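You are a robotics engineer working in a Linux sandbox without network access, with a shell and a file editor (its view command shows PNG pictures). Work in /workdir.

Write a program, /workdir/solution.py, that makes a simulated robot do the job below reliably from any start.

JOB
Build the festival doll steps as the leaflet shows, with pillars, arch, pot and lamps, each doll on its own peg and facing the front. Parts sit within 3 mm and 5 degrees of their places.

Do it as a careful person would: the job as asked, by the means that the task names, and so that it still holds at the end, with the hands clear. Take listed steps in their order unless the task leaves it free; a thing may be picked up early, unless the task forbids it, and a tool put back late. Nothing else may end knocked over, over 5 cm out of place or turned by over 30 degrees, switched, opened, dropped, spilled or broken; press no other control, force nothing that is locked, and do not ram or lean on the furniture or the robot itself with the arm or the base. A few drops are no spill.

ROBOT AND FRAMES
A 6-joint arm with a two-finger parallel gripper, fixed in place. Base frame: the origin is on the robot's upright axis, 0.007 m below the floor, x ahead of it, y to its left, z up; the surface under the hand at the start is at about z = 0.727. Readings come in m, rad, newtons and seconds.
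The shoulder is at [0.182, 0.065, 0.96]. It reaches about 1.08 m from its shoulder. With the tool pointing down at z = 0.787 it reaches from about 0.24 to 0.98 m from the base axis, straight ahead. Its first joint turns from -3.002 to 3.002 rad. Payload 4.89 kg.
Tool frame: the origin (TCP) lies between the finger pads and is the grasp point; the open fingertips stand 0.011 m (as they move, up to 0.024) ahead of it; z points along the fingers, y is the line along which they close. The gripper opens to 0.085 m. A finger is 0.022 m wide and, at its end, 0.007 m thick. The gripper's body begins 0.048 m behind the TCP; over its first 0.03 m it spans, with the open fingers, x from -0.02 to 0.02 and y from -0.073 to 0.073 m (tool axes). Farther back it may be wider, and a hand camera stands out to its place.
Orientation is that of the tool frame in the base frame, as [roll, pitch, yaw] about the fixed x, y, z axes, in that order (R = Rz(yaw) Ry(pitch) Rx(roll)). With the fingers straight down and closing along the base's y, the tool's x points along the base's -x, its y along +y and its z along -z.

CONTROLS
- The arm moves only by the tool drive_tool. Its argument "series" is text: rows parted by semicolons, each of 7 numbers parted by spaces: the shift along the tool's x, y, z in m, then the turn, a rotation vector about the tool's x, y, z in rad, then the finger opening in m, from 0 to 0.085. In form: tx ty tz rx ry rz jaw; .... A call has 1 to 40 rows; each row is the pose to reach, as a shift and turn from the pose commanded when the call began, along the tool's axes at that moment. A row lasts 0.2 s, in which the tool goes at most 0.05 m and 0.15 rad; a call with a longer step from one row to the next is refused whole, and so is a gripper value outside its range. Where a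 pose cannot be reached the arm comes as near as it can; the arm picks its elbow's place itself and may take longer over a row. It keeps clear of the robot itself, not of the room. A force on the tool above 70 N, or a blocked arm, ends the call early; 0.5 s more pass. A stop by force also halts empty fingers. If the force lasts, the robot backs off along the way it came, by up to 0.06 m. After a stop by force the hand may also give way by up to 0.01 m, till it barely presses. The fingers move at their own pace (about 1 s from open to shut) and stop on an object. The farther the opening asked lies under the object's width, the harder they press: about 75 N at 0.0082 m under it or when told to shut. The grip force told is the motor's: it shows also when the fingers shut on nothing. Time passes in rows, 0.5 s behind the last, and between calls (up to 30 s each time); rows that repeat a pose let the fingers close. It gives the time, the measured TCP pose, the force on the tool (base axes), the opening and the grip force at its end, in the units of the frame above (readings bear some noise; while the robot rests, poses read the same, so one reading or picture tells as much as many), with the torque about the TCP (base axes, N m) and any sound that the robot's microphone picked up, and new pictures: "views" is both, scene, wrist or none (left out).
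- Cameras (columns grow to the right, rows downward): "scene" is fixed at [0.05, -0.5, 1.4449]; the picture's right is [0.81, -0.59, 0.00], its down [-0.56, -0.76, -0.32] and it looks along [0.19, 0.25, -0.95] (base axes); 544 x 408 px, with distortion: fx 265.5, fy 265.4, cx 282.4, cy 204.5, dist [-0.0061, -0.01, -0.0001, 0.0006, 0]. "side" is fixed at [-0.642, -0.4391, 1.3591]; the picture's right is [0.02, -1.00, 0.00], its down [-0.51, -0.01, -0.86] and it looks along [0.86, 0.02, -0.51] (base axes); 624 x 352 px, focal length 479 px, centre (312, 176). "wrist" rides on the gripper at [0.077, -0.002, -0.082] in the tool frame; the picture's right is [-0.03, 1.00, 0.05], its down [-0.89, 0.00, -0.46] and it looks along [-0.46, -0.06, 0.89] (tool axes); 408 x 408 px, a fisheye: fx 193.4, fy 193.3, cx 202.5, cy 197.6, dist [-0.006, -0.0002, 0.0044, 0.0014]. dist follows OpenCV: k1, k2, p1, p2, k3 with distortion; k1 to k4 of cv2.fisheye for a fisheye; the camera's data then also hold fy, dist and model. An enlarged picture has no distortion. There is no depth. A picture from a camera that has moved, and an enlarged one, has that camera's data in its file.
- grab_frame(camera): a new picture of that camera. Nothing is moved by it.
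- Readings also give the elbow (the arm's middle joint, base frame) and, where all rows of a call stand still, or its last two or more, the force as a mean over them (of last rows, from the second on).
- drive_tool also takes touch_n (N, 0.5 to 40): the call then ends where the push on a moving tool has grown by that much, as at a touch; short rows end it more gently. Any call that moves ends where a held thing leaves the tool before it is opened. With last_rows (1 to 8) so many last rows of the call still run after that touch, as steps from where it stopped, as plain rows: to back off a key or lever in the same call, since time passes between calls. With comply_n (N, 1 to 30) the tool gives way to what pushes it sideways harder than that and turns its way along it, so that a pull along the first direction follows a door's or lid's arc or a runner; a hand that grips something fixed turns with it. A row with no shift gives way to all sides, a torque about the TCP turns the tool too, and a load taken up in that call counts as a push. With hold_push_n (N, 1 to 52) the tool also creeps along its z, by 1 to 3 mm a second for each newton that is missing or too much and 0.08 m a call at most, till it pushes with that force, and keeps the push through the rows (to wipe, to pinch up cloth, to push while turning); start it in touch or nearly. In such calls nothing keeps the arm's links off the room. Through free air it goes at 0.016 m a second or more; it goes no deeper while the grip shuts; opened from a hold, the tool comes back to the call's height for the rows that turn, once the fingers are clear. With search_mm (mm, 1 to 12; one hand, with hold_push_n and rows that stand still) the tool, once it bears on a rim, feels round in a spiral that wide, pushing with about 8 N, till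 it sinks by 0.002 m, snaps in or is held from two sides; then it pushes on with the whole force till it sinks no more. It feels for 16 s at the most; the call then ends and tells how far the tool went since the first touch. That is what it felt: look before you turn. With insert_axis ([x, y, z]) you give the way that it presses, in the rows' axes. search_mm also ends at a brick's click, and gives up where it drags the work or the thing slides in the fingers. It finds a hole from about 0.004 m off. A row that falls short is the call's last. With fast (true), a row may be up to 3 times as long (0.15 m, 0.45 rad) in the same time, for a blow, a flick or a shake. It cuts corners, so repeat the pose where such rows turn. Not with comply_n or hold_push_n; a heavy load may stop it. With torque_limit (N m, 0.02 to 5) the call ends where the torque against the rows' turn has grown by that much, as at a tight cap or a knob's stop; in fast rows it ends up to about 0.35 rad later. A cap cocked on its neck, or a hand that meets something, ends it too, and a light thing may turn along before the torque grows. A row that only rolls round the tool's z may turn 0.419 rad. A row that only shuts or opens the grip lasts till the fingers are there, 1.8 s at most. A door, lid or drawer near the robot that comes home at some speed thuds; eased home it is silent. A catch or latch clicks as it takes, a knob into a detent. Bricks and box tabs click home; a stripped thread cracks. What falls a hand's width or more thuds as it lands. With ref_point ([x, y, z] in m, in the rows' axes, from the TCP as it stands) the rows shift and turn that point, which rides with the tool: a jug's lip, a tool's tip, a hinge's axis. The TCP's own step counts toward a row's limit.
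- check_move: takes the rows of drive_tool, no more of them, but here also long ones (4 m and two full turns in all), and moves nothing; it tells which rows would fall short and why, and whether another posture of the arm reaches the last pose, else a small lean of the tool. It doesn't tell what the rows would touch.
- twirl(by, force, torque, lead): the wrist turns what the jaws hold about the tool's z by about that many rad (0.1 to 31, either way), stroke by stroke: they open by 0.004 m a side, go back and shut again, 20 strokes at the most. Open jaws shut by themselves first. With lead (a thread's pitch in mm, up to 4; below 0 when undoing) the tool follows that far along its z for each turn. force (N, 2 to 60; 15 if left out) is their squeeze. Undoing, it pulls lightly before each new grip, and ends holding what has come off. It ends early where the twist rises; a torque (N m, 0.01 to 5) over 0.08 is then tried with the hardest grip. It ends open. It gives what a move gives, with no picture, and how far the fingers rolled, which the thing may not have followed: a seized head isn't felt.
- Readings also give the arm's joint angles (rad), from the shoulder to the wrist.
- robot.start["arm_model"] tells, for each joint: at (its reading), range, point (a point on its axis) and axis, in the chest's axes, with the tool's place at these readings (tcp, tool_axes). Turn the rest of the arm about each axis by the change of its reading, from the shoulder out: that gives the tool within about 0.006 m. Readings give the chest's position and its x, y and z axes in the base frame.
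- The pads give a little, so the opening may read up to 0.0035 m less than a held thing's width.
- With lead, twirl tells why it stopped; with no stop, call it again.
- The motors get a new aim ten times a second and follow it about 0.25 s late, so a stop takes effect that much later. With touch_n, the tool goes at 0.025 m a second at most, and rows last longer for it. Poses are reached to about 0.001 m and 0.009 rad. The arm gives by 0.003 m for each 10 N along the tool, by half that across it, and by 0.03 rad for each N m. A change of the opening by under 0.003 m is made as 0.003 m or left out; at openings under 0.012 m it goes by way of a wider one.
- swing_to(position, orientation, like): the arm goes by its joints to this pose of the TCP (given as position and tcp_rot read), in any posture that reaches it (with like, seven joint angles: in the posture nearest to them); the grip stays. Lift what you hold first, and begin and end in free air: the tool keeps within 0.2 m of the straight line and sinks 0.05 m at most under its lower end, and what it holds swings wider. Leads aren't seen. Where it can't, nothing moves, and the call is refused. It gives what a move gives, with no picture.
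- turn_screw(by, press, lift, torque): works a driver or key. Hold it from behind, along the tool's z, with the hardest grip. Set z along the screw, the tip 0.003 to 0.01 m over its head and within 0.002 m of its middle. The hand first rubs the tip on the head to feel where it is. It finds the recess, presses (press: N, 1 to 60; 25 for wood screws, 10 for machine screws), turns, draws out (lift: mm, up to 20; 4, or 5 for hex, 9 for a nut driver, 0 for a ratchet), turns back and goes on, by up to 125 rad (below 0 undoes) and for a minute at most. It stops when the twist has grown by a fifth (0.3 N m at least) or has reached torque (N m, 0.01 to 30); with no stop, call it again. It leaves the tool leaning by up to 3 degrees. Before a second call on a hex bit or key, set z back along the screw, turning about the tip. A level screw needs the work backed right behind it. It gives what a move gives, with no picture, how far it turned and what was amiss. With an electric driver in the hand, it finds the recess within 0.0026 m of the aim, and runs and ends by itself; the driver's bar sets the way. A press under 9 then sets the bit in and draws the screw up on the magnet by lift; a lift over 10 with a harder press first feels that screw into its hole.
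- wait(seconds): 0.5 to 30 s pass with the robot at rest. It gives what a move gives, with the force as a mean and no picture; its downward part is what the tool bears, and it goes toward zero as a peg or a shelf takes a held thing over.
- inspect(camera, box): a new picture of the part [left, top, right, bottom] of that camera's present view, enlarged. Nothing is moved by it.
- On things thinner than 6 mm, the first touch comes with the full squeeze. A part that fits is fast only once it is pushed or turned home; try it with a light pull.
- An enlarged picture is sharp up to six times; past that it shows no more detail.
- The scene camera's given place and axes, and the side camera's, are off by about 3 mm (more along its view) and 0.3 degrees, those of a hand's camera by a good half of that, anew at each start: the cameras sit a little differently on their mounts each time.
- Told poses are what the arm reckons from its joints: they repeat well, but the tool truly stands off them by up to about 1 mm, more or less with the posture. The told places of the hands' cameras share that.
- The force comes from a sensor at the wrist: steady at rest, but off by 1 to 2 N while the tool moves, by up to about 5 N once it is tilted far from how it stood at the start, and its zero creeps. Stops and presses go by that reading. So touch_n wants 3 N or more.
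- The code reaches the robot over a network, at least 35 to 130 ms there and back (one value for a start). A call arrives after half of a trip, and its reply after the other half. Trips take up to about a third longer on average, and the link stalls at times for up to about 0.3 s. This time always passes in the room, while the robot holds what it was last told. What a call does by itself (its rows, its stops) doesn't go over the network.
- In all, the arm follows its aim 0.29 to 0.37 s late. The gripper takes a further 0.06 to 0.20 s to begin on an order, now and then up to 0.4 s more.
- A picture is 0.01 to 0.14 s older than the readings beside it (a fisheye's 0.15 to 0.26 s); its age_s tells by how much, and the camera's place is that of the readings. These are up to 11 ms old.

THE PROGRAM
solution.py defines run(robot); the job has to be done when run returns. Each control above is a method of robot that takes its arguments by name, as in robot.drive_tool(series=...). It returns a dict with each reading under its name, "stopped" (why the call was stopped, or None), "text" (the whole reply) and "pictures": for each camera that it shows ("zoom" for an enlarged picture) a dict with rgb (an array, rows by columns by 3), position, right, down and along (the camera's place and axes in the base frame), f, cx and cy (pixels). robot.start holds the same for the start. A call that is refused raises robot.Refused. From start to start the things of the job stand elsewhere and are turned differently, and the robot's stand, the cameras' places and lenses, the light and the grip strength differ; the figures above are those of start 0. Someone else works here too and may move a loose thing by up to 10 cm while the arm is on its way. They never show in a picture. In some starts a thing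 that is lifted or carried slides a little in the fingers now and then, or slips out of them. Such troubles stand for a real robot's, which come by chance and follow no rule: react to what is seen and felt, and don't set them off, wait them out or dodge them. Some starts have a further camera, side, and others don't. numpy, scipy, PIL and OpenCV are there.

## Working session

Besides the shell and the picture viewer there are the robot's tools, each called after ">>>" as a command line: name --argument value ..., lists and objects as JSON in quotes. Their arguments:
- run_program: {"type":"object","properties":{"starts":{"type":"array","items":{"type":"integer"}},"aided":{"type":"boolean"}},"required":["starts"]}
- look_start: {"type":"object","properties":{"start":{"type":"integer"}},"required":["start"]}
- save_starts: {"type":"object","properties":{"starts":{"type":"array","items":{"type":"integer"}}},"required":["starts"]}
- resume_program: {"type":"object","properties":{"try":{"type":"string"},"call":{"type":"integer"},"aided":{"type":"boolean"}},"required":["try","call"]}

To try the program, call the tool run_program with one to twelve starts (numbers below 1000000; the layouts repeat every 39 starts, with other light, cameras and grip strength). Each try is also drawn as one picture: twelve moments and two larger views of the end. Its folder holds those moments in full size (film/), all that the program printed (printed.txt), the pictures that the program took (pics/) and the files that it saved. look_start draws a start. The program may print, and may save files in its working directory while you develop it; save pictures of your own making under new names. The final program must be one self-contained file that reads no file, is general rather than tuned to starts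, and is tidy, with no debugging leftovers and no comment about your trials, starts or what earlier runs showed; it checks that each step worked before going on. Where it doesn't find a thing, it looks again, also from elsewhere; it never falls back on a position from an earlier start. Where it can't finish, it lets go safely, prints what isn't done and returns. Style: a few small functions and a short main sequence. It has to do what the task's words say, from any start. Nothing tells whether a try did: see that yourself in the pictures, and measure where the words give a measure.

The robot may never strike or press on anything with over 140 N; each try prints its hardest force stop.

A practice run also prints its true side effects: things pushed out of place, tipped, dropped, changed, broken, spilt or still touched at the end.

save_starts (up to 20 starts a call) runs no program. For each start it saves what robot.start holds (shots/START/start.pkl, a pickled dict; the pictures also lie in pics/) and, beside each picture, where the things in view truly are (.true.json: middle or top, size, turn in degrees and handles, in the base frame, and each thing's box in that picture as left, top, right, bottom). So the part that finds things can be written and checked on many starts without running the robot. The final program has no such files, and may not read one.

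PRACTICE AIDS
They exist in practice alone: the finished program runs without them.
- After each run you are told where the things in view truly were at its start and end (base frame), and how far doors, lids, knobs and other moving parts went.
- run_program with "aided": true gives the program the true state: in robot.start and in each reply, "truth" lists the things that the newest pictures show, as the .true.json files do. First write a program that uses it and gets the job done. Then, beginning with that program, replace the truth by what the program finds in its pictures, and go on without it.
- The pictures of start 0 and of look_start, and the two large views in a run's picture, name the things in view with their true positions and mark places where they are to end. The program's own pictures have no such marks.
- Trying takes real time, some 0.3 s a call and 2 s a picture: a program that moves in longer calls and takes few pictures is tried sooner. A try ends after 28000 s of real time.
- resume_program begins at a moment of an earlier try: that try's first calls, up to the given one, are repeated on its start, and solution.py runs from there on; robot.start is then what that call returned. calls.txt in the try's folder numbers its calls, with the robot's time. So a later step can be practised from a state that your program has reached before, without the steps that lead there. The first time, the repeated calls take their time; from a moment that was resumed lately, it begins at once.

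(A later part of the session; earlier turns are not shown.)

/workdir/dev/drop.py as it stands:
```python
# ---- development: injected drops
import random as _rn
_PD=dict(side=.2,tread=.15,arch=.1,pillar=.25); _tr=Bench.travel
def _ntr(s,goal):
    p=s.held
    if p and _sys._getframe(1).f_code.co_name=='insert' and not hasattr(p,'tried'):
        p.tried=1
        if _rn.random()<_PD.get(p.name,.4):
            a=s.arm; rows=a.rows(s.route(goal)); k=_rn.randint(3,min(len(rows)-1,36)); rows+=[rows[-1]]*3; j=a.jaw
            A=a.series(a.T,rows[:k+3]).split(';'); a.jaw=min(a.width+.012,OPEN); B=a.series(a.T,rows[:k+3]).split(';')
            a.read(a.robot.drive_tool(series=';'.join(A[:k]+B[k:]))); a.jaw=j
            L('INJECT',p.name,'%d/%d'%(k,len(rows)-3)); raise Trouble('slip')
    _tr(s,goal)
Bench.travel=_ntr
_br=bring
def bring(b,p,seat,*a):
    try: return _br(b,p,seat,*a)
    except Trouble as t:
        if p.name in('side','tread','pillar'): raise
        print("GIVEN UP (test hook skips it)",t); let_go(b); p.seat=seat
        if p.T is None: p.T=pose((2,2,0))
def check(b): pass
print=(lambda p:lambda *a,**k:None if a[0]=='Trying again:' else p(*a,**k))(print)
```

```bash
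cd /workdir && ls && cat mk.sh && wc -l src/* && cat src/h_build.py
```

```text
__pycache__
dev
mk.sh
pics
py
runs
shots
solution.py
src
src_022
start0
v
cd /workdir; if [ "$1" = final ]; then cat src/*.py > solution.py; else cat src/*.py dev/hook.py > solution.py; fi; python3 -m py_compile solution.py
if [ "$1" = drop ]; then cat dev/drop.py >> solution.py; python3 -m py_compile solution.py; fi
   71 src/a_geo.py
  168 src/b_shapes.py
   84 src/c_kit.py
  139 src/d_see.py
  207 src/e_find.py
  149 src/f_arm.py
  272 src/g_bench.py
  318 src/h_build.py
 1408 total
# ---------------------------------------------------------------- taking and setting parts

JAW_PLAY, SQUEEZE = 8 * MM, 10 * MM
GRIPS = {  # where the fingertips go (x, z), their turn, the part's width there, and a cost that counts like room
    "side": [(-50, 90, 90, 50, 0)],
    "tread": [(x, z, 0, 48, abs(x) / 10 + 1.5 * z) for x in range(-60, 61, 20) for z in (-5, -2, 2, 4.5)],
    "arch": [(0, 16, 0, 12, 0)], "pillar": [(0, 62, 0, 22, 0), (0, 72, 0, 22, 1)], "lamp": [(0, 16, 0, 23, 0)],
    "pot": [(0, 14, 0, 31, 0), (0, 18, 0, 31, 1)], "doll": [(0, 20, 0, 24.5, 0)]}


def grips(part):
    """Ways to hold a part: the tool's pose in the part's axes, the width and the cost."""
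    doll = isinstance(part.shape, Doll)
    for x, z, turn, width, cost in GRIPS["doll" if doll else part.name]:
        to_tcp = pose(-fingertips(width * part.size / MM) * MM * UP)
        for lean in range(-40, 41, 10) if part.name == "tread" else (-15, 0, 15, 25):
            rise = 11 * abs(np.sin(lean * DEG)) * bool(part.shape.boxes)
            tips = ((x, 0, z + rise) - toward(turn * DEG) * lean / 6) * part.size
            yield (hand_pose(tips, turn * DEG, lean * DEG) @ to_tcp, width * part.size,
                   (cost + abs(lean - 15 * doll) / 10) * MM)


def odd_grips(part):
    """Ways, as for grips, to take a fallen side or turned part from any direction."""
    height, endwise = part.shape.box[1, 2], 90 * DEG
    if part.name == "side":
        spots = [(pose((-50, 0, z), 90 * DEG), 50) for z in (104, 112)] + [(pose((67, 0, 21), roll=endwise), 42)]
    elif part.name == "pillar":
        spots = [(pose(z * UP), width) for z, width in ((79, 22), (46, 20), (9, 22), (63, 17), (30, 17))]
    else:
        z, width = {"lamp": (28, 23), "pot": (20, 31)}.get(part.name, (26, 24.5))
        spots = [(pose(z * UP), width), (pose(height / 2 * UP, roll=endwise), height)]
    for k, (spot, width) in enumerate(spots):
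        spot[:3, 3], width = spot[:3, 3] * part.size, width * part.size
        hand = hand_shape(round((width + JAW_PLAY) / MM), True)
        for lean in np.outer((-1, 1), (40, 55, 75, 95, 120, 145)).flat:
            for past in (0, -3, -6) if part.shape.boxes else (8, 4, 1):
                grip = spot @ hand_pose((0, 0, 0), 0, lean * DEG) @ pose((past - fingertips(width / MM)) * MM * UP)
                if hand.gap(apply(inverse(grip), part.shape.cloud * part.size) / MM) > 1:
                    yield grip, width, (2 * k - past) * MM


class Seat:
    """A part's place: on a point of one part that stands already, or across the points of two."""

    def __init__(self, plinth, bearers, point):
        self.plinth, self.bearers, self.point = plinth, bearers, np.array(point, float)
        cloud = bearers[0].shape.cloud
        self.depth = (cloud[norm((cloud - point)[:, :2], axis=1) < 5, 2].max() - point[2]) * plinth.size

    def pose(self):
        ends = np.array([bearer.outer(self.point) for bearer in self.bearers])
        x, y, _ = ends[-1] - ends[0]
        return pose(ends.mean(0), np.arctan2(y, x) if len(ends) > 1 else heading(self.plinth.T))

    def holds(self, part, slack):
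        off = inverse(self.pose()) @ part.T
        turn = {"pillar": 0, "lamp": 0, "pot": 0, "tread": wrap(2 * heading(off)) / 2,
                "arch": wrap(2 * heading(off)) / 2}.get(part.name, heading(off))
        return norm(off[:3, 3]) < 2.5 * MM and max(tilt(off), abs(turn)) < slack


def approach(T, distance):
    """The tool's pose so far before a grip: as nearly over it as the lie of the fingers allows."""
    return moved(T, distance * unit(UP - T[:3, 1] * T[2, 1]))


def plan(bench, part, goal, any_side=False):
    """The roomiest grip that suits the part both where it is and at the goal, with its width, or None.

    The axes of a part that is alike from several sides are turned to the side by which it is to be held.
    """
    cloud, found, doll = bench.cloud(part), [], isinstance(part.shape, Doll)
    odd = part.fallen() and part.name not in ("tread", "arch") and (any_side or not doll)
    yaws = np.arange(-60, 61, 10) if doll and not any_side else np.arange(-180, 180, 180 if part.shape.boxes else 10)

    def rate(T, width):
        if abs(T[2, 1]) > 0.6 or T[2, 2] > -0.5 or not reachable(T):
            return -np.inf
        room = min(bench.room(T, width + JAW_PLAY, cloud), bench.elbow_room(moved(T, 0.09 * UP)))
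        if room < (0.4 if part.shape.boxes or odd else 2) * MM:
            return -np.inf
        return min(room, 6 * MM) - 0.2 * MM * abs(wrist(T)[1]) - 20 * MM * abs(T[2, 1])

    def free(T, width):
        rooms = [bench.room(approach(T, distance), width + JAW_PLAY, cloud) for distance in (0.02, 0.04, 0.07, 0.1)]
        return min(rooms) > 0 and bench.arm.can_go(T)

    for grip, width, cost in odd_grips(part) if odd else grips(part):
        turned = [grip @ pose(yaw=yaw * DEG) if part.name == "side" else pose(yaw=yaw * DEG) @ grip for yaw in yaws]
        here = np.array([rate(part.T @ G, width) for G in turned])
        if here.max() == -np.inf:
            continue
        there = np.array([rate(goal @ G, width) for G in turned])
        if part.name == "side" or (doll and not odd):
            scores = here + there - cost - np.tanh(abs(yaws) / 60) * 3 * MM
            found += [(score, G, G, width) for score, G in zip(scores, turned)]
        else:
            found.append((here.max() + there.max() - cost, turned[here.argmax()], turned[there.argmax()], width))
    for score, here, there, width in sorted(found, key=lambda f: -f[0])[:24]:
        if score > -np.inf and free(part.T @ here, width) and free(goal @ there, width):
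            part.T = part.T @ here @ inverse(there)
            return there, width
    return None


def pick(bench, part, grip, width):
    """Takes the part, after a last look at it and at its neighbours."""
    arm, near = bench.arm, approach(part.T @ grip, 0.04)
    clear = max(part.outline()[:, 2].max() + 0.04, bench.mat[2, 3] + 0.125, near[2, 3])
    above = bench.lifted(moved(near, (clear - near[2, 3]) * UP), bench.cloud(part))
    bench.travel(above)
    view = arm.look(ring(*part.T[:3, 3], 0.11))
    for doubtful in bench.missing([view]):
        bench.examine(doubtful)
        bench.travel(above)
    fit(part, [view], leeway(1, 0, 0, 0.3), 2 * MM, bench.others(part))
    arm.grip(width + JAW_PLAY)
    goal = part.T @ grip
    if not arm.feel(approach(goal, 0.04), goal):
        arm.settle(goal, (0, 0, 0.015))
    elif norm((arm.T - goal)[:3, 3]) < 6 * MM:
        arm.go(approach(arm.T, 3 * MM))
    else:
        raise Trouble(f"the fingers met something on the way to the {part.name}")
    arm.grip(max(width - SQUEEZE, 0))
    if abs(arm.width - width) > 4 * MM:
        raise Trouble(f"the {part.name} is not in the fingers")
    bench.held, bench.hold, bench.taken_from = part, inverse(arm.T) @ part.T, part.T
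    arm.go(moved(arm.T, 0.04 * UP), step=0.008)


def measure_hold(bench, also=()):
    """Looks how the part sits in the fingers, in which it may have slid; returns the view.

    One picture hardly tells depth, so a slide is believed only where it fits plainly better than none.
    """
    arm, part, others, found = bench.arm, bench.held, bench.others(bench.held), []
    view = arm.look(np.vstack([part.outline(), *also]))
    guesses = [(0, 0, None, 0)] + [(z, 0, leeway(0, 4, 0, 0), 0.06) for z in (6, -2, -8, -14, -20, -26)]
    guesses += [(z, tip, leeway(3, 3, 4, 2), 0.15) for z in (0, -8, -16) for tip in (-12, 0, 12)]
    for z, tip, spread, doubt in guesses:
        twin = part.at(moved(arm.T @ pose(pitch=tip * DEG) @ bench.hold, z * MM * UP))
        if spread:
            fit(twin, [view], spread, 5 * MM, others)
        rough, quality = twin.T, fit(twin, [view], leeway(1, 0, 0.5, 0.5), 3 * MM, others)
        found.append((quality - doubt - 40 * abs((twin.T - rough)[:, 3] @ arm.T[:, 0]), twin.T))
    quality, T = max(found, key=lambda f: f[0])
    if quality < 0.35:
        raise Trouble(f"the {part.name} is not to be seen in the fingers")
    part.T, bench.hold = T, inverse(arm.T) @ T
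    return view


def insert(bench, seat):
    """Lowers the held part a little in front of its seat, clear of the step behind, then onto the seat."""
    arm, front = bench.arm, 3 * MM * bench.plinth.T[:3, 0]
    low, high = (seat.depth + 4 * MM) * UP, (seat.depth + 0.03) * UP
    bench.travel(moved(seat.pose(), high + front) @ inverse(bench.hold))
    for nudge in (np.zeros(3), np.zeros(3), *(1.5 * MM * toward(heading(arm.T) + np.arange(8) * 135 * DEG))):
        view = measure_hold(bench, ring(*seat.pose()[:3, 3], 0.035))
        if 0 < max([fit(b, [view], leeway(0.7, 0, 0, 0.2), 2 * MM, bench.others(b)) for b in seat.bearers]) < 0.3:
            raise Trouble(f"the seat of the {bench.held.name} is not where it was")
        goal = moved(seat.pose(), nudge) @ inverse(bench.hold)
        if not arm.feel(moved(goal, low + front)):
            arm.settle(moved(goal, low), bench.hold[:3, 3])
            arm.press(low[2])
            measure_hold(bench)
            if (bench.held.T - seat.pose())[2, 3] < np.clip(seat.depth / 2 - MM, 3 * MM, 5 * MM):
                return
        arm.go(moved(arm.T, (goal - arm.T)[2, 3] * UP + high), moved(goal, high + front), step=0.008)
    raise Trouble(f"the {bench.held.name} does not go home")


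def release(bench):
    arm, cloud = bench.arm, bench.cloud()
    bench.held = None
    arm.grip(min(arm.width + JAW_PLAY, OPEN) if arm.squeezes() else arm.jaw)
    arm.go(bench.lifted(arm.T, cloud), step=0.015)


def set_down(bench, goal):
    bench.travel(moved(goal, 0.03 * UP) @ inverse(bench.hold))
    measure_hold(bench)
    bench.arm.go(moved(goal, 0.012 * UP) @ inverse(bench.hold), step=0.008)
    bench.arm.feel(moved(bench.arm.T, -0.022 * UP), force=4, step=MM)
    release(bench)


def let_go(bench):
    """Frees the hand after a mishap; a part that it still holds goes back to where it was taken."""
    for _ in range(2):
        bench.arm.grip(bench.arm.jaw)
        if bench.held and bench.arm.squeezes():
            try:
                set_down(bench, bench.taken_from)
            except Trouble as trouble:
                print("While putting a part back:", trouble)
    dropped = bench.held
    release(bench)
    if dropped:
        dropped.lose()


def free_places(bench, part):
    """Poses for the part on the bare mat, the roomiest and nearest first: upright, then for a fallen part lying."""
    bare, cloud = Survey(bench.scan(bench.stations(), [0]), bench.mat, MAT - (0, 0.06)).bare_spots(), bench.cloud(part)
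    worth = np.minimum(cdist(bare[:, :2], cloud[:, :2]).min(1), 0.09) - 0.05 * norm(bare - part.T[:3, 3], axis=1)
    spots = []
    for spot in bare[np.argsort(-worth)]:
        if all(norm(spot - other) > 0.05 for other in spots):
            spots.append(spot)
    _, half, height = part.shape.box[1] * part.size
    lying = [pose(half * UP, roll=roll * DEG) @ pose(-height / 2 * UP) for roll in (-90, 90) if part.fallen()]
    for rests in ([pose()], lying):
        for spot, yaw, rest in product(spots[:4], (45, 90, 0, 135, -45, -90), rests):
            place = pose(spot, heading(bench.mat) + yaw * DEG) @ rest
            if part.shape.gap(apply(inverse(place), cloud) / part.size) > 8:
                yield place


def turn_aside(bench, part, seat):
    """Sets a part down where it can then be taken the way that its seat needs, or at least be stood up."""
    was, fallen = part.T, part.fallen()
    for place in free_places(bench, part) if plan(bench, part, was, any_side=True) else ():
        part.T = place
        if part.fallen():
            onward = plan(bench, part, pose(place[:3, 3]), any_side=True) or plan(bench, part, seat.pose())
        else:
            onward = fallen or plan(bench, part, seat.pose())
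        part.T = was
        if onward and (grip := plan(bench, part, place, any_side=True)):
            pick(bench, part, *grip)
            return set_down(bench, place)
    raise Trouble(f"there is no room to take the {part.name}")


def bring(bench, part, seat, slack=3 * DEG):
    """Brings a part to its seat, until it is seen to sit there."""
    part.seat, upset, troubles = None, part.T is None, []
    for _ in range(12):
        try:
            if upset:
                let_go(bench)
                bench.find_lost()
                bench.follow_plinth()
                upset = False
            if part.T is None:
                break
            bench.examine(part)
            if seat.holds(part, slack):
                part.seat = seat
                return part
            if grip := plan(bench, part, seat.pose()):
                pick(bench, part, *grip)
                insert(bench, seat)
                release(bench)
            else:
                turn_aside(bench, part, seat)
        except (Trouble, bench.arm.robot.Refused) as trouble:
            if troubles.count(str(trouble)) == 2:
                raise
            print("Trying again:", trouble)
            troubles.append(str(trouble))
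            upset = True
    raise Trouble(f"the {part.name} " + ("was not found" if part.T is None else "could not be set in its place"))


def put(bench, name, bearers, point):
    """Sets the loose part of that name which is easiest to take."""
    def ease(part):
        if part.T is None:
            return -1
        cloud = bench.cloud(part)
        return max(min(bench.room(part.T @ G, width + JAW_PLAY, cloud), 2 * MM) - cost for G, width, cost in grips(part))

    part = max((p for p in bench.parts if p.name == name and not p.seat), key=ease)
    return bring(bench, part, Seat(bench.plinth, bearers, point))


def put_row(bench, tread, left, middle, right):
    for name, k in ((middle, 0), (left, -1), (right, 1)):
        put(bench, name, [tread], (k * DOLL_PITCH, 0, TREAD_TOP))


def build(bench):
    """The leaflet's steps, in their order; left and right are as seen from the front."""
    sides = [put(bench, "side", [bench.plinth], (SLOT_X, y, PLINTH_TOP - SLOT_DEPTH)) for y in (-SPAN, SPAN)]
    bottom, middle, top = [put(bench, "tread", sides, (x, 0, z)) for x, z in STEPS]
    put_row(bench, top, "red", "pot", "green")
    x, z = STEPS[-1]
    pillars = [put(bench, "pillar", [side], (x, 0, z + TREAD_TOP)) for side in sides]
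    put(bench, "arch", pillars, (0, 0, PILLAR_TOP))
    put_row(bench, middle, "blue", "pink", "yellow")
    put_row(bench, bottom, "white", "orange", "purple")
    for y in (-LAMP_Y, LAMP_Y):
        put(bench, "lamp", [bench.plinth], (LAMP_X, y, PLINTH_TOP))


def check(bench):
    """Looks once more at the parts that bear no others, and sets right any that has shifted."""
    for part in bench.parts[1:]:
        if not any(part in other.seat.bearers for other in bench.parts[1:]):
            bring(bench, part, part.seat, 4 * DEG)


def run(robot):
    bench = Bench(robot)
    try:
        bench.take_stock()
        build(bench)
        check(bench)
        print("The doll steps are built.")
    except (Trouble, robot.Refused) as trouble:
        with suppress(Trouble, robot.Refused):
            if bench.mat is not None:
                let_go(bench)
        print(f"Not finished: {trouble}. Not in place:", ", ".join(p.name for p in bench.parts[1:] if not p.seat))
```

```bash
cd /workdir && cat src/g_bench.py
```

```text
# ---------------------------------------------------------------- what stands where

ELBOW_ROOM = 0.58  # how far from the mat's middle the elbow may stand out into the unseen room behind the robot


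class Part(Body):
    def __init__(self, name, T=None, size=KIT_SIZE):
        super().__init__(KIT[name], T, size)
        self.name, self.seat, self.last = name, None, None
        self.palette, self.least_match = dict(PALETTE), 0.11

    def at(self, T):
        """A twin of the part at that pose."""
        twin = copy(self)
        twin.T = T
        return twin

    def learn_colours(self, views, others):
        colours, names = seen_colours(self, views, others)
        self.palette.update({name: np.median(colours[names == name], 0) for name in set(names)})
        self.least_match = 0.155

    def lose(self):
        self.T, self.last = None, self.outer(self.shape.box.mean(0))

    def outline(self):
        return self.outer(self.shape.corners)

    def overlaps(self, body):
        core = self.outer([self.shape.box.mean(0) * (1, 1, k) for k in (0.4, 0.8)])
        return body.shape.gap(body.inner(core)) < 1

    def fallen(self):
        return tilt(self.T) > 25 * DEG


class Bench:
    """The parts on the mat, and the moves and looks that keep clear of them."""

    def __init__(self, robot):
        self.arm = Arm(robot)
        self.mat = self.held = self.hold = self.taken_from = None
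        self.parts = [Part(name) for name in KIT for _ in range(COUNTS.get(name, 1))]
        self.plinth, self.rack, self.leaflet = self.parts[0], Body(RACK), Body(LEAFLET_ROOM)

    def others(self, *skip):
        if self.held:
            self.held.T = self.arm.T @ self.hold
        return [b for b in (self.rack, *self.parts) if b.T is not None and b not in skip]

    def lost(self):
        return [part for part in self.parts if part.T is None]

    def cloud(self, *skip):
        return np.vstack([b.outer(b.shape.cloud) for b in (self.leaflet, *self.others(*skip))])

    def room(self, T, opening, cloud):
        """The least gap that hand and wrist leave at a pose."""
        hand, links = hand_shape(round(opening / MM), True), wrist(T)[2]
        high = cloud[cloud[:, 2] > links[:, 2].min() - 0.12]
        return min(hand.gap(apply(inverse(T), cloud) / MM) * MM, (cdist(high, links) - LINK_RADII).min(initial=1),
                   min(apply(T, hand.corners * MM)[:, 2].min(), links[:, 2].min() - 0.065) - self.mat[2, 3])

    def elbow_room(self, T):
        return ELBOW_ROOM - apply(inverse(self.mat), elbow(T))[1]

    def passable(self, T, cloud):
        if self.held and self.held.shape.gap(apply(inverse(T @ self.hold), cloud) / self.held.size) < 29:
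            return False
        openings = [self.arm.width] + [OPEN] * (not self.held and self.arm.width < OPEN - MM)
        return all(self.room(T, opening, cloud) > 15 * MM for opening in openings)

    def lifted(self, T, cloud):
        """The lowest pose at or over T where the hand, with what it holds, is well clear of everything."""
        while not self.passable(T, cloud):
            T = moved(T, 0.015 * UP)
        return T

    def route(self, goal):
        """A low, free way to the goal, bowed away from the robot if need be; None if the arm can't go there."""
        start, cloud = self.arm.T, self.cloud(self.held)
        floor = np.median([start[2, 3], goal[2, 3], self.mat[2, 3] + 0.15])
        if self.held:
            floor = self.mat[2, 3] + 0.27 if self.lost() else min(start[2, 3], goal[2, 3])
        A, B = (moved(T, (floor - T[2, 3]) * UP) for T in (start, goal))
        straight = [A, *way(A, B, 0.035)]
        middle = straight[len(straight) // 2]
        for bow in (0, 0.06, 0.12, 0.2):
            bend = moved(middle, bow * unit((middle[:3, 3] - FIRST_AXIS) * (1, 1, 0)))
            line = [start, *way(A, bend, 0.036), *way(bend, B, 0.036)[:-1], goal]
            heights, k = np.array([self.lifted(T, cloud)[2, 3] for T in line]), np.arange(len(line))
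            heights = (heights - 0.03 * np.maximum(abs(k - k[:, None]) - 1, 0)).max(1)
            line = [moved(T, (z - T[2, 3]) * UP) for T, z in zip(line, heights)]
            poses = [line[0], *line, line[-1], goal]
            if min(map(self.elbow_room, poses)) > min(self.elbow_room(line[0]) - 0.01, 0) and self.arm.can_go(*poses):
                return poses
        return None

    def travel(self, goal):
        route = self.route(goal)
        if route is None:
            raise Trouble("there is no free way")
        self.arm.go(*route)

    def watch(self, points, yaw, slant=40 * DEG, distance=0.24, lean=0.0):
        """Looks at the points from the side of yaw, or from the nearest side that is free."""
        target, cloud = (points.min(0) + points.max(0)) / 2, self.cloud(self.held)
        changes = [(turn, more) for turn in np.arange(-12, 12) * 15 * DEG for more in np.arange(0, 0.25, 0.04)]
        poses = (self.arm.viewpoint(target, distance + more, yaw + turn, slant, lean)
                 for turn, more in sorted(changes, key=lambda c: abs(c[0]) + 8 * c[1]))
        for T in islice((T for T in poses if reachable(T) and self.elbow_room(T) > 0.01 and self.passable(T, cloud)), 20):
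            if route := self.route(T):
                self.arm.go(*route)
                return self.arm.look(points)
        raise Trouble("there is no free place to look from")

    def set_mat(self, T):
        """Takes this as the mat's pose, with y toward the robot, and leaves room for the leaflet behind it."""
        self.mat = T @ pose(yaw=np.pi * (T[:2, 1] @ T[:2, 3] > 0))
        self.leaflet.T = self.mat @ pose((0, -MAT[1] / 2 - 0.07, 0), roll=0.25)

    def stations(self):
        return list(apply(self.mat, [(x, 0, 0) for x in (-0.29, -0.1, 0.1, 0.29)]))

    def scan(self, places, turns):
        """Pictures of the table round these places: at a slant from the robot's side, so turned, and for 0 from above."""
        self.arm.jaw = OPEN
        return [self.watch(ring(x, y, self.mat[2, 3], 0.19), heading(self.mat) + (90 + turn) * DEG,
                           (25 if turn else -5) * DEG, 0.37, (10 if turn else -15) * DEG)
                for turn in turns for x, y, _ in places[::1 if turn else -1]]

    def plinth_guesses(self, views):
        survey = Survey(views, self.mat, MAT + 0.14, 4 * MM)
        return [self.plinth.at(T) for yaw in range(0, 360, 90)
                for T in survey.sweep(self.plinth, pose(), np.arange(yaw, yaw + 90, 3) * DEG, 2)]

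    def calibrate(self, views):
        """Measures the plinth from all round, and by it the kit's size and the camera's true place."""
        plinth, home = self.plinth, wrist(hand_pose(self.plinth.T[:3, 3], 0))[0] + np.pi
        more = [self.watch(plinth.outline(), home + turn * DEG, (lean + 15) * DEG, 0.3, lean * DEG)
                for turn, lean in zip(range(-135, 141, 55), (20, -20) * 3)]
        for _ in range(2):
            fit(plinth, views + more, leeway(3, 5, 0, 1) + [0.02] + [3 * MM] * 3 + [0.004] * 3 + [0], 5 * MM,
                lens=self.arm.lens)
        for part in self.parts:
            part.size = plinth.size
        mat = find_mat(views)
        self.set_mat(moved(mat, (plinth.T[2, 3] - mat[2, 3]) * UP))

    def sunk(self, part):
        """Whether the part would reach into the table or the plinth."""
        points, core = part.outer(part.shape.cloud), self.plinth.shape.boxes[0] + [[3], [-3]]
        return points[:, 2].min() < self.mat[2, 3] - 0.012 or box_gap(core, self.plinth.inner(points)).min() == 0

    def match(self, part, views, spread, reach=6 * MM):
        """Fits a part to the views, and tells how well its edges and colours agree with them; over 1 counts as seen."""
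        others, views = self.others(part), [view for view in views if view.shows(part.outline()).any()]
        if any(map(part.overlaps, others)) or colour_match(part, views, others) < 0.12:
            return 0.0
        quality, colour = fit(part, views, spread, reach, others), colour_match(part, views, others)
        colour = min(12 * colour, 2.45) if part.shape.boxes else colour / part.least_match
        shown = sum(view.shows(part.outer(part.shape.skin[0][::3]), others).mean() for view in views)
        return quality ** 2 * colour * min(shown / 1.5, 1) * (not self.sunk(part))

    def standing_guesses(self, survey, part):
        """Places where something like this part stands on the mat, or for a tread lies on the battens."""
        side, tread = part.name == "side", part.name == "tread"
        yaws = np.arange(0, 360 if side else 180, 2) * DEG if part.shape.boxes else [0]
        rests = [pose(8 * part.size * UP, pitch=a * DEG) for a in (0, -5, 5)] if tread else [pose()]
        return [part.at(T) for rest in rests for T in survey.sweep(part, rest, yaws, 30 if side else 12)]

    def identify(self, guesses, views, spread):
        """Shares the guessed places out among the lost parts, so that all together they match best."""
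        scores = {guess: self.match(guess, views, spread) * (1 + 0.05 * guess.T[2, 2]) for guess in guesses}
        guesses, places = sorted((g for g in guesses if scores[g] > 0.5), key=scores.get, reverse=True), {}
        for guess in guesses:
            places.setdefault(next(filter(guess.overlaps, places), guess), {}).setdefault(guess.name, guess)
        table = [[rivals.get(part.name) for rivals in places.values()] for part in self.lost()] or [[]]
        pairs = linear_sum_assignment([[scores.get(guess, 0) ** 0.5 for guess in row] for row in table], maximize=True)
        chosen = [table[i][j] for i, j in zip(*pairs)]
        for guess in sorted(guesses, key=lambda g: g not in chosen):
            part = next((p for p in self.lost() if p.name == guess.name), None)
            if part and self.match(guess, views, spread, 3 * MM) > 1:
                part.T = guess.T

    def find_standing(self, survey):
        for kind in ("side", "tread", "arch", None):
            lost = [p for p in self.lost() if (p.name if p.shape.boxes else None) == kind]
            guesses = [g for part in {p.name: p for p in lost}.values() for g in self.standing_guesses(survey, part)]
            self.identify(guesses, survey.views, leeway(4, 1, 3 * (kind == "tread"), 2))
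            if kind == "side" and sum(p.T is not None for p in lost) == 2:
                self.rack.T = moved(lost[0].T, (lost[1].T - lost[0].T)[:3, 3] / 2)

    def take_stock(self):
        """Finds the mat, the plinth on it, and then the loose parts."""
        views = []
        for turn in (30, 60, 45):
            scene = self.arm.robot.grab_frame(camera="scene")["pictures"]["scene"]
            self.set_mat(find_mat([View(scene), *views]))
            views = self.scan(self.stations(), (-turn, 0, turn))
            quality, plinth = max(((fit(g, views, leeway(5, 8, 0, 3) + [0.03] + [0] * 7, 12 * MM, lens=self.arm.lens), g)
                                   for g in self.plinth_guesses(views)), key=lambda f: f[0], default=(0, None))
            if quality > 0.42:
                self.plinth.T, self.plinth.size = plinth.T, plinth.size
                self.calibrate(views)
                self.find_standing(Survey(views, self.mat, MAT + 0.2))
                for part in self.others(self.rack):
                    part.learn_colours(views, self.others(part))
                return self.find_lost()
        raise Trouble("the plinth was not found")

    def missing(self, views):
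        """The loose parts that these views should show, and don't."""
        gone = []
        for part in self.parts[1:]:
            if part.T is not None and not part.seat:
                others, twin = self.others(part), part.at(part.T)
                showing = [view for view in views if view.shows(part.outer(part.shape.cloud[::7]), others).mean() > 0.6]
                if showing and fit(twin, showing, leeway(1, 0.5, 0.5, 0.5), 2 * MM, others) < 0.35:
                    gone.append(part)
        return gone

    def search(self, place):
        """Looks for the lost parts round a place, where they may stand or lie anyhow."""
        views, centre = self.scan([place], (-90, -40, 0, 40, 90)), np.r_[place[:2], self.mat[2, 3]]
        for part in self.missing(views):
            part.lose()
        survey, guesses = Survey(views, pose(centre), (0.4, 0.4)), []
        ground = np.vstack([*survey.grid[::2, ::2], self.cloud()])
        ground = ground[norm(ground - centre, axis=1) < 0.2]
        for part in self.lost():
            guesses += self.standing_guesses(survey, part)
            guesses += [part.at(T) for T in hunt(part, views, self.others(), ground)]
        self.identify(guesses, views, leeway(4, 4, 4, 4))

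    def find_lost(self):
        """Searches where the lost parts were last, then all over the mat, then farther off."""
        last = [part.last for part in self.lost() if part.last is not None]
        stations = sorted(self.stations(), key=lambda place: sum(norm(place - at) for at in last))
        for place in last + stations + [p for at in last for p in ring(*at, 0.16, 5)[1:]]:
            if self.lost():
                with suppress(Trouble):
                    self.search(place)

    def follow_plinth(self):
        """Looks whether the plinth has been moved, with all that is built on it."""
        views, built = self.scan([self.plinth.T[:3, 3]], (-60, 0, 60)), [p for p in self.parts if p.seat]
        back = inverse(self.plinth.T)
        for guess in (self.plinth.at(self.plinth.T), *self.plinth_guesses(views)):
            on_it = [p.at(guess.T @ back @ p.T) for p in built]
            if fit(guess, views, leeway(3, 0, 0, 1), 8 * MM, on_it) > 0.65:
                for part in (self.plinth, *built):
                    part.T = guess.T @ back @ part.T
                return

    def examine(self, part):
        """Measures a part from two sides, a doll also from its front."""
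        yaws, views, doll = [], [], isinstance(part.shape, Doll)
        spread = leeway(3, 2, 3 if part.shape.boxes or part.fallen() else 1, 3)
        yaw, self.arm.jaw = heading(self.arm.T), OPEN
        while len(views) < 2 or (doll and len(views) < 3 and abs(wrap(yaw - np.array(yaws))).min() > 30 * DEG):
            views.append(self.watch(part.outline(), yaw, *((35 * DEG, 0.27, 15 * DEG) if part.shape.boxes else ())))
            yaws.append(heading(self.arm.T))
            if fit(part, views, spread, 6 * MM, self.others(part)) < 0.5:
                part.lose()
                raise Trouble(f"the {part.name} is not where it was")
            if doll:
                find_facing(part, views, self.others(part))
            front = wrap(heading(part.T) - yaws[-1]) if doll else wrist(self.arm.T)[1] / 9
            yaw = yaws[-1] + (np.copysign(max(abs(front), 45 * DEG), front) if len(views) < 2 else front)
```

```bash
cd /workdir && cat src/a_geo.py src/b_shapes.py src/c_kit.py
```

```text
"""Builds the festival doll steps.

Every part has a model of its edges, which is fitted to pictures of the hand's camera: to find the part, to
see how it sits in the fingers, to see its seat, and to check it afterwards. Models are in mm, the rest in m.
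"""
from contextlib import suppress
from copy import copy
from functools import cache, cached_property
from itertools import islice, product

import cv2
import numpy as np
from scipy import fft, ndimage
from scipy.optimize import linear_sum_assignment
from scipy.spatial.distance import cdist
from scipy.spatial.transform import Rotation

MM = 0.001
DEG = np.pi / 180
UP = np.array([0.0, 0.0, 1.0])
norm, inverse = np.linalg.norm, np.linalg.inv


class Trouble(Exception):
    """A step did not work."""


# ---------------------------------------------------------------- poses

def pose(at=(0, 0, 0), yaw=0.0, pitch=0.0, roll=0.0):
    T = np.eye(4)
    T[:3, :3], T[:3, 3] = Rotation.from_euler("xyz", [roll, pitch, yaw]).as_matrix(), at
    return T


def apply(T, points):
    return np.asarray(points) @ T[:3, :3].T + T[:3, 3]


def moved(T, shift=(0, 0, 0), turn=(0, 0, 0)):
    """T shifted, and turned about its own origin, both in the outer axes."""
    out = T.copy()
    out[:3, :3] = Rotation.from_rotvec(turn).as_matrix() @ T[:3, :3]
    out[:3, 3] += shift
    return out


def turn_between(A, B):
    return Rotation.from_matrix(B[:3, :3] @ A[:3, :3].T).as_rotvec()


def heading(T):
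    return np.arctan2(T[1, 0], T[0, 0])


def tilt(T):
    return np.arccos(np.clip(T[2, 2], -1, 1))


def wrap(angle):
    return (angle + np.pi) % (2 * np.pi) - np.pi


def toward(yaw):
    return np.stack([np.cos(yaw), np.sin(yaw), np.zeros_like(yaw, float)], -1)


def unit(v):
    return v / (norm(v, axis=-1, keepdims=True) + 1e-12)


# ---------------------------------------------------------------- shapes

SIGHTS = Rotation.create_group("I").apply(unit(np.array([[0.1, 0.2, 1]])))


def ray_box(box, points, eye):
    """The stretch of each line from a point (0) to the eye (1) that lies in the box."""
    ends = (box[:, None] - points) / (eye - points + 1e-9)
    return np.maximum(ends.min(0).max(1), 0), np.minimum(ends.max(0).min(1), 1)


def box_gap(box, points):
    return norm(np.maximum(np.maximum(box[0] - points, points - box[1]), 0), axis=-1)


def block(x0, x1, y0, y1, z0, z1):
    return np.sort(np.array([[x0, y0, z0], [x1, y1, z1]], float), axis=0)


def box_skin(box, step=6.0):
    axes = [np.linspace(a, b, int((b - a) / step) + 2) for a, b in box.T]
    grid = np.stack(np.meshgrid(*axes), -1).reshape(-1, 3)
    return grid[np.isclose(grid[:, None], box).any((1, 2))]


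class Lathe:
    """An upright turned piece; its profile is rows of (z, radius, colour of the band below)."""

    def __init__(self, rows, at=(0, 0, 0)):
        self.at = np.array(at, float)
        self.z, self.r = np.array([row[:2] for row in rows], float).T
        self.colours = np.array([row[2] for row in rows[1:]])
        self.slope = unit(np.stack([np.diff(self.z), np.diff(self.r)], 1))
        self.box = block(-self.r.max(), self.r.max(), -self.r.max(), self.r.max(), self.z[0], self.z[-1]) + self.at

    def levels(self, step):
        """Band number, z and radius at even steps along the profile."""
        run = np.r_[0, np.cumsum(np.hypot(np.diff(self.z), np.diff(self.r)))]
        at = np.arange(step / 2, run[-1], step)
        return np.searchsorted(run, at) - 1, np.interp(at, run, self.z), np.interp(at, run, self.r)

    def circles(self, z, r, step):
        """Points round these circles: circle number, point, outward direction."""
        counts = np.maximum(2 * np.pi * r / step, 4).astype(int) // 2 * 2
        which = np.repeat(np.arange(len(r)), counts)
        out = toward(np.concatenate([(np.arange(n) + 0.5) * 2 * np.pi / n for n in counts]))
        return which, self.at + out * r[which, None] + UP * z[which, None], out

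    def skin(self, step):
        band, z, r = self.levels(step)
        which, points, out = self.circles(z, r, step)
        band = band[which]
        return points, out * self.slope[band, :1] - UP * self.slope[band, 1:], self.colours[band]

    def edges(self, eye):
        """Rims, colour borders and the two flanks as seen from the eye: points and tangents."""
        below, above = np.vstack([[0, 1], self.slope]), np.vstack([self.slope, [0, -1]])
        marked = ((below * above).sum(1) < 0.6) | np.r_[False, self.colours[1:] != self.colours[:-1], False]
        which, rims, out = self.circles(self.z, self.r, 1.5)
        faces = [((out * s[which, :1] - UP * s[which, 1:]) * (eye - rims)).sum(1) > 0 for s in (below, above)]
        keep = ((faces[0] != faces[1]) | (marked[which] & faces[0])) & (self.r[which] > 0.5)
        points, tangents = [rims[keep]], [np.cross(UP, out[keep])]
        band, z, r = self.levels(1.3)
        to_eye, (dz, dr) = eye - self.at, self.slope[band].T
        cos = (r + dr * (to_eye[2] - z) / (dz + 1e-9)) / (norm(to_eye[:2]) + 1e-9)
        ok = abs(cos) < 0.93
        for sign in (-1, 1):
            out = toward(np.arctan2(to_eye[1], to_eye[0]) + sign * np.arccos(cos[ok]))
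            points.append(self.at + out * r[ok, None] + UP * z[ok, None])
            tangents.append(out * dr[ok, None] + UP * dz[ok, None])
        return np.vstack(points), np.vstack(tangents)

    def hides(self, points, eye):
        t0, t1 = ray_box(self.box, points, eye)
        hit = t0 < t1
        t = np.linspace(t0[hit], t1[hit], 24)[..., None]
        p = points[hit] * (1 - t) + eye * t - self.at
        inside = np.hypot(p[..., 0], p[..., 1]) < np.interp(p[..., 2], self.z, self.r) - 0.2
        hit[hit] = (inside & (p[..., 2] < self.z[-1] - 0.1)).any(0)
        return hit


class Shape:
    """A rigid thing: the lines that show on it, and the boxes and turned pieces that fill it."""

    def __init__(self, lines=(), boxes=(), lathes=(), colour=None):
        self.boxes, self.lathes, self.colour = list(boxes), list(lathes), colour
        self.solids = self.boxes + [lathe.box for lathe in self.lathes]
        self.box = np.array([np.min(self.solids, (0, 1)), np.max(self.solids, (0, 1))])
        points, tangents = [np.empty((0, 3))], [np.empty((0, 3))]
        for line in lines:
            for a, b in zip(np.array(line[:-1], float), np.array(line[1:], float)):
                n = max(1, int(norm(b - a) / 2.5))
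                points.append(a + np.outer((np.arange(n) + 0.5) / n, b - a))
                tangents.append(np.tile(unit(b - a), (n, 1)))
        self.drawn = np.vstack(points), np.vstack(tangents)

    @cached_property
    def cloud(self):
        return np.vstack([box_skin(b) for b in self.boxes] + [lathe.skin(3.5)[0] for lathe in self.lathes])

    @cached_property
    def corners(self):
        return np.vstack([box_skin(b, np.inf) for b in self.solids])

    @cached_property
    def skin(self):
        """Points on the surface, with their normals and colours."""
        if not self.boxes:
            return self.lathes[0].skin(3.0)
        points = np.vstack([box_skin(box, 9) for box in self.boxes])[::5]
        return points, unit((points - self.box.mean(0)) / np.ptp(self.box, axis=0) ** 2), np.full(len(points), self.colour)

    @cached_property
    def aspects(self):
        """For each of SIGHTS, the two ends of some short bits of the edges that show from there."""
        bits = []
        for sight in SIGHTS:
            points, tangents = self.edges(self.box.mean(0) + 400 * sight)
            k = np.linspace(0, len(points) - 1, 40).astype(int)
            bits.append(np.vstack([points[k], points[k] + tangents[k]]))
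        return np.array(bits)

    def gap(self, points):
        """How near the points come, counted up to 30 mm."""
        near = points[box_gap(self.box, points) < 30]
        return min(box_gap(box, near).min(initial=30) for box in self.solids)

    def hides(self, points, eye):
        hidden = np.zeros(len(points), bool)
        if np.less(*ray_box(self.box, points, eye)).any():
            for box in self.boxes:
                hidden |= np.less(*ray_box(box + [[0.05], [-0.05]], points, eye))
            for lathe in self.lathes:
                hidden |= lathe.hides(points, eye)
        return hidden

    def edges(self, eye):
        points, tangents = map(np.vstack, zip(self.drawn, *(lathe.edges(eye) for lathe in self.lathes)))
        seen = ~self.hides(points, eye)
        return points[seen], tangents[seen]


def ring(x, y, z, r, n=20):
    return (x, y, z) + r / np.cos(np.pi / n) * toward(np.linspace(0, 2 * np.pi, n + 1))


def frame(x, y, z, half_x, half_y):
    return [(x + i * half_x, y + j * half_y, z) for i, j in ((1, 1), (1, -1), (-1, -1), (-1, 1), (1, 1))]


def faces(outline, half):
    """An outline in x and z, drawn on both faces of a plate."""
    return [[(x, y, z) for x, z in outline] for y in (-half, half)]


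def plate(outline, half):
    return faces(outline + outline[:1], half) + [[(x, -half, z), (x, half, z)] for x, z in outline]


def bar(half_x, half_y, height):
    return plate([(-half_x, 0), (half_x, 0), (half_x, height), (-half_x, height)], half_y)


def peg(x, y, z, height, r):
    return Lathe([(0, r, ""), (height - 2, r, "wood"), (height, r - 1.2, "wood"), (height + 0.01, 0, "wood")], (x, y, z))


# ---------------------------------------------------------------- the kit and the hand (x is a part's front)

PLINTH_TOP, SLOT_DEPTH, SLOT_X, SPAN, LAMP_X, LAMP_Y = 18, 12, -17.5, 95, 82, 60
STEPS = ((50, 42), (0, 82), (-50, 122))
TREAD_TOP, DOLL_PITCH, PILLAR_TOP = 10, 55, 88


class Doll(Shape):
    def __init__(self, dress, band, radius, neck, hat=None, height=None):
        self.head = neck + 8.5
        rows = [(0, radius, ""), (1.5, radius, dress), (4.5, radius, band), (11, radius, dress),
                (0.625 * neck, 10, dress), (neck - 5, 11, dress), (neck, 4.8, dress)]
        for angle in np.arange(-45, 31 if hat else 91, 15):
            r = 9.4 if angle < -30 else 9.7
            rows.append((self.head + r * np.sin(angle * DEG), r * np.cos(angle * DEG), "head"))
        if hat:
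            rows += [(self.head + 8, 9, "head"), (height, 2, hat), (height + 0.01, 0, hat)]
        super().__init__(lathes=[Lathe(rows)], colour=dress)


def make_kit():
    stairs = [(-75, 0), (75, 0)] + [(x + dx, z) for x, z in STEPS for dx in (25, -25)]
    crest = [(80 * np.cos(a), 12 + 34 * np.sin(a)) for a in np.linspace(0, np.pi, 15)]
    trim = faces([(-108, 2.5), (108, 2.5), (108, 7.5), (-108, 7.5), (-108, 2.5)], 24)
    return {
        "plinth": Shape(bar(107.5, 120, PLINTH_TOP) + [frame(SLOT_X, y, PLINTH_TOP, 75.5, 5.5) for y in (-SPAN, SPAN)],
                        [block(-107.5, 107.5, -120, 120, 0, PLINTH_TOP)],
                        [peg(LAMP_X, y, PLINTH_TOP, 8, 3.3) for y in (-LAMP_Y, LAMP_Y)], "wood"),
        "side": Shape(plate(stairs, 5), [block(-75, x + 25, -5, 5, 0, z) for x, z in STEPS],
                      [peg(x, 0, z, height, 3) for (x, z), height in zip(STEPS, (9, 9, 28))], "ivory"),
        "tread": Shape(bar(110, 24, TREAD_TOP) + trim + [ring(x, 0, TREAD_TOP, 3.8) for x in (-SPAN, SPAN)],
                       [block(-110, 110, -24, 24, 0, TREAD_TOP)],
                       [peg(k * DOLL_PITCH, 0, TREAD_TOP, 8, 3.3) for k in (-1, 0, 1)], "scarlet"),
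        "arch": Shape(bar(108, 9, 12) + faces(crest, 6) + [ring(x, 0, 12, 3.8) for x in (-SPAN, SPAN)],
                      [block(-108, 108, -9, 9, 0, 12)] + [block(-x, x, -6, 6, 0, z) for x, z in crest[1:7]],
                      colour="green"),
        "pillar": Shape(lathes=[Lathe([(z, r, "gold") for z, r in (
            (0, 11), (12.3, 11), (20, 8), (40.8, 8), (45.7, 10), (50.6, 8), (76, 8), (82, 11), (PILLAR_TOP, 11),
            (PILLAR_TOP + 0.01, 3), (95, 3), (97, 1.8), (97.01, 0))])], colour="gold"),
        "lamp": Shape(lathes=[Lathe([(z, r, "brass") for z, r in (
            (0, 12), (9, 12), (13, 6), (24, 6), (29, 12), (32, 12), (32.01, 2.5), (37.4, 3.9), (46, 0))])], colour="brass"),
        "pot": Shape(lathes=[Lathe([
            (0, 10.7, ""), (11.2, 16, "mirror"), (21.1, 16, "mirror"), (29.4, 7.8, "silver"), (34.5, 11.6, "mirror"),
            (34.6, 7.6, "silver"), (43, 16.5, "leaf"), (43.1, 9.8, "leaf"), (46.3, 9.4, "bud"), (54, 6.9, "bud"),
            (61, 0, "bud")])], colour="leaf"),
        "red": Doll("red", "gold", 13, 39, "gold", 67.5),
        "green": Doll("green", "gold", 14, 37, "gold", 62.5),
        "blue": Doll("blue", "white", 13, 37, "white", 59.5),
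        "yellow": Doll("yellow", "red", 13, 37, "red", 59.5),
        "pink": Doll("pink", "gold", 14, 39),
        "orange": Doll("orange", "green", 14, 37),
        "white": Doll("white", "red", 15, 31),
        "purple": Doll("purple", "gold", 15, 31),
    }


KIT = make_kit()
COUNTS = {"side": 2, "tread": 3, "pillar": 2, "lamp": 2}
RACK = Shape(boxes=[block(-85, 85, a, b, 0, 12) for a, b in ((-44, -33), (-19, 19), (33, 44))])
LEAFLET_ROOM = Shape(boxes=[block(-250, 450, -1, 0, 0, 320)])


def fingertips(opening):
    """How far the fingertips stand ahead of the TCP at an opening, both in mm."""
    return np.sqrt(57 ** 2 - (opening / 2 - 6) ** 2) - 32.7


@cache
def hand_shape(opening, camera=False):
    half, tip = opening / 2, fingertips(opening)
    boxes = [block(-20, 20, -42, 42, -48, -100), block(-38, 38, -38, 38, -100, -210),
             block(-55, -30, -20, 20, -84, -124)]
    if camera:
        boxes += [block(56, 104, -22, 22, -76, -125), block(30, 90, -20, 20, -100, -150)]
    for s in (-1, 1):
        boxes += [block(-11, 11, s * half, s * (half + 7), tip, tip - 38),
                  block(-8, 8, s * half, s * (half + 14), tip - 6, tip - 38),
                  block(-14, 14, s * half, s * (half + 15), tip - 36, tip - 44),
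                  block(-14, 14, s * half, s * (half + 34), tip - 43, tip - 58),
                  block(-19, 19, s * min(half, 12), s * (half + 42), tip - 58, -55),
                  block(-20, 20, 0, s * 71, -52, -90)]
    return Shape(boxes=boxes)
```

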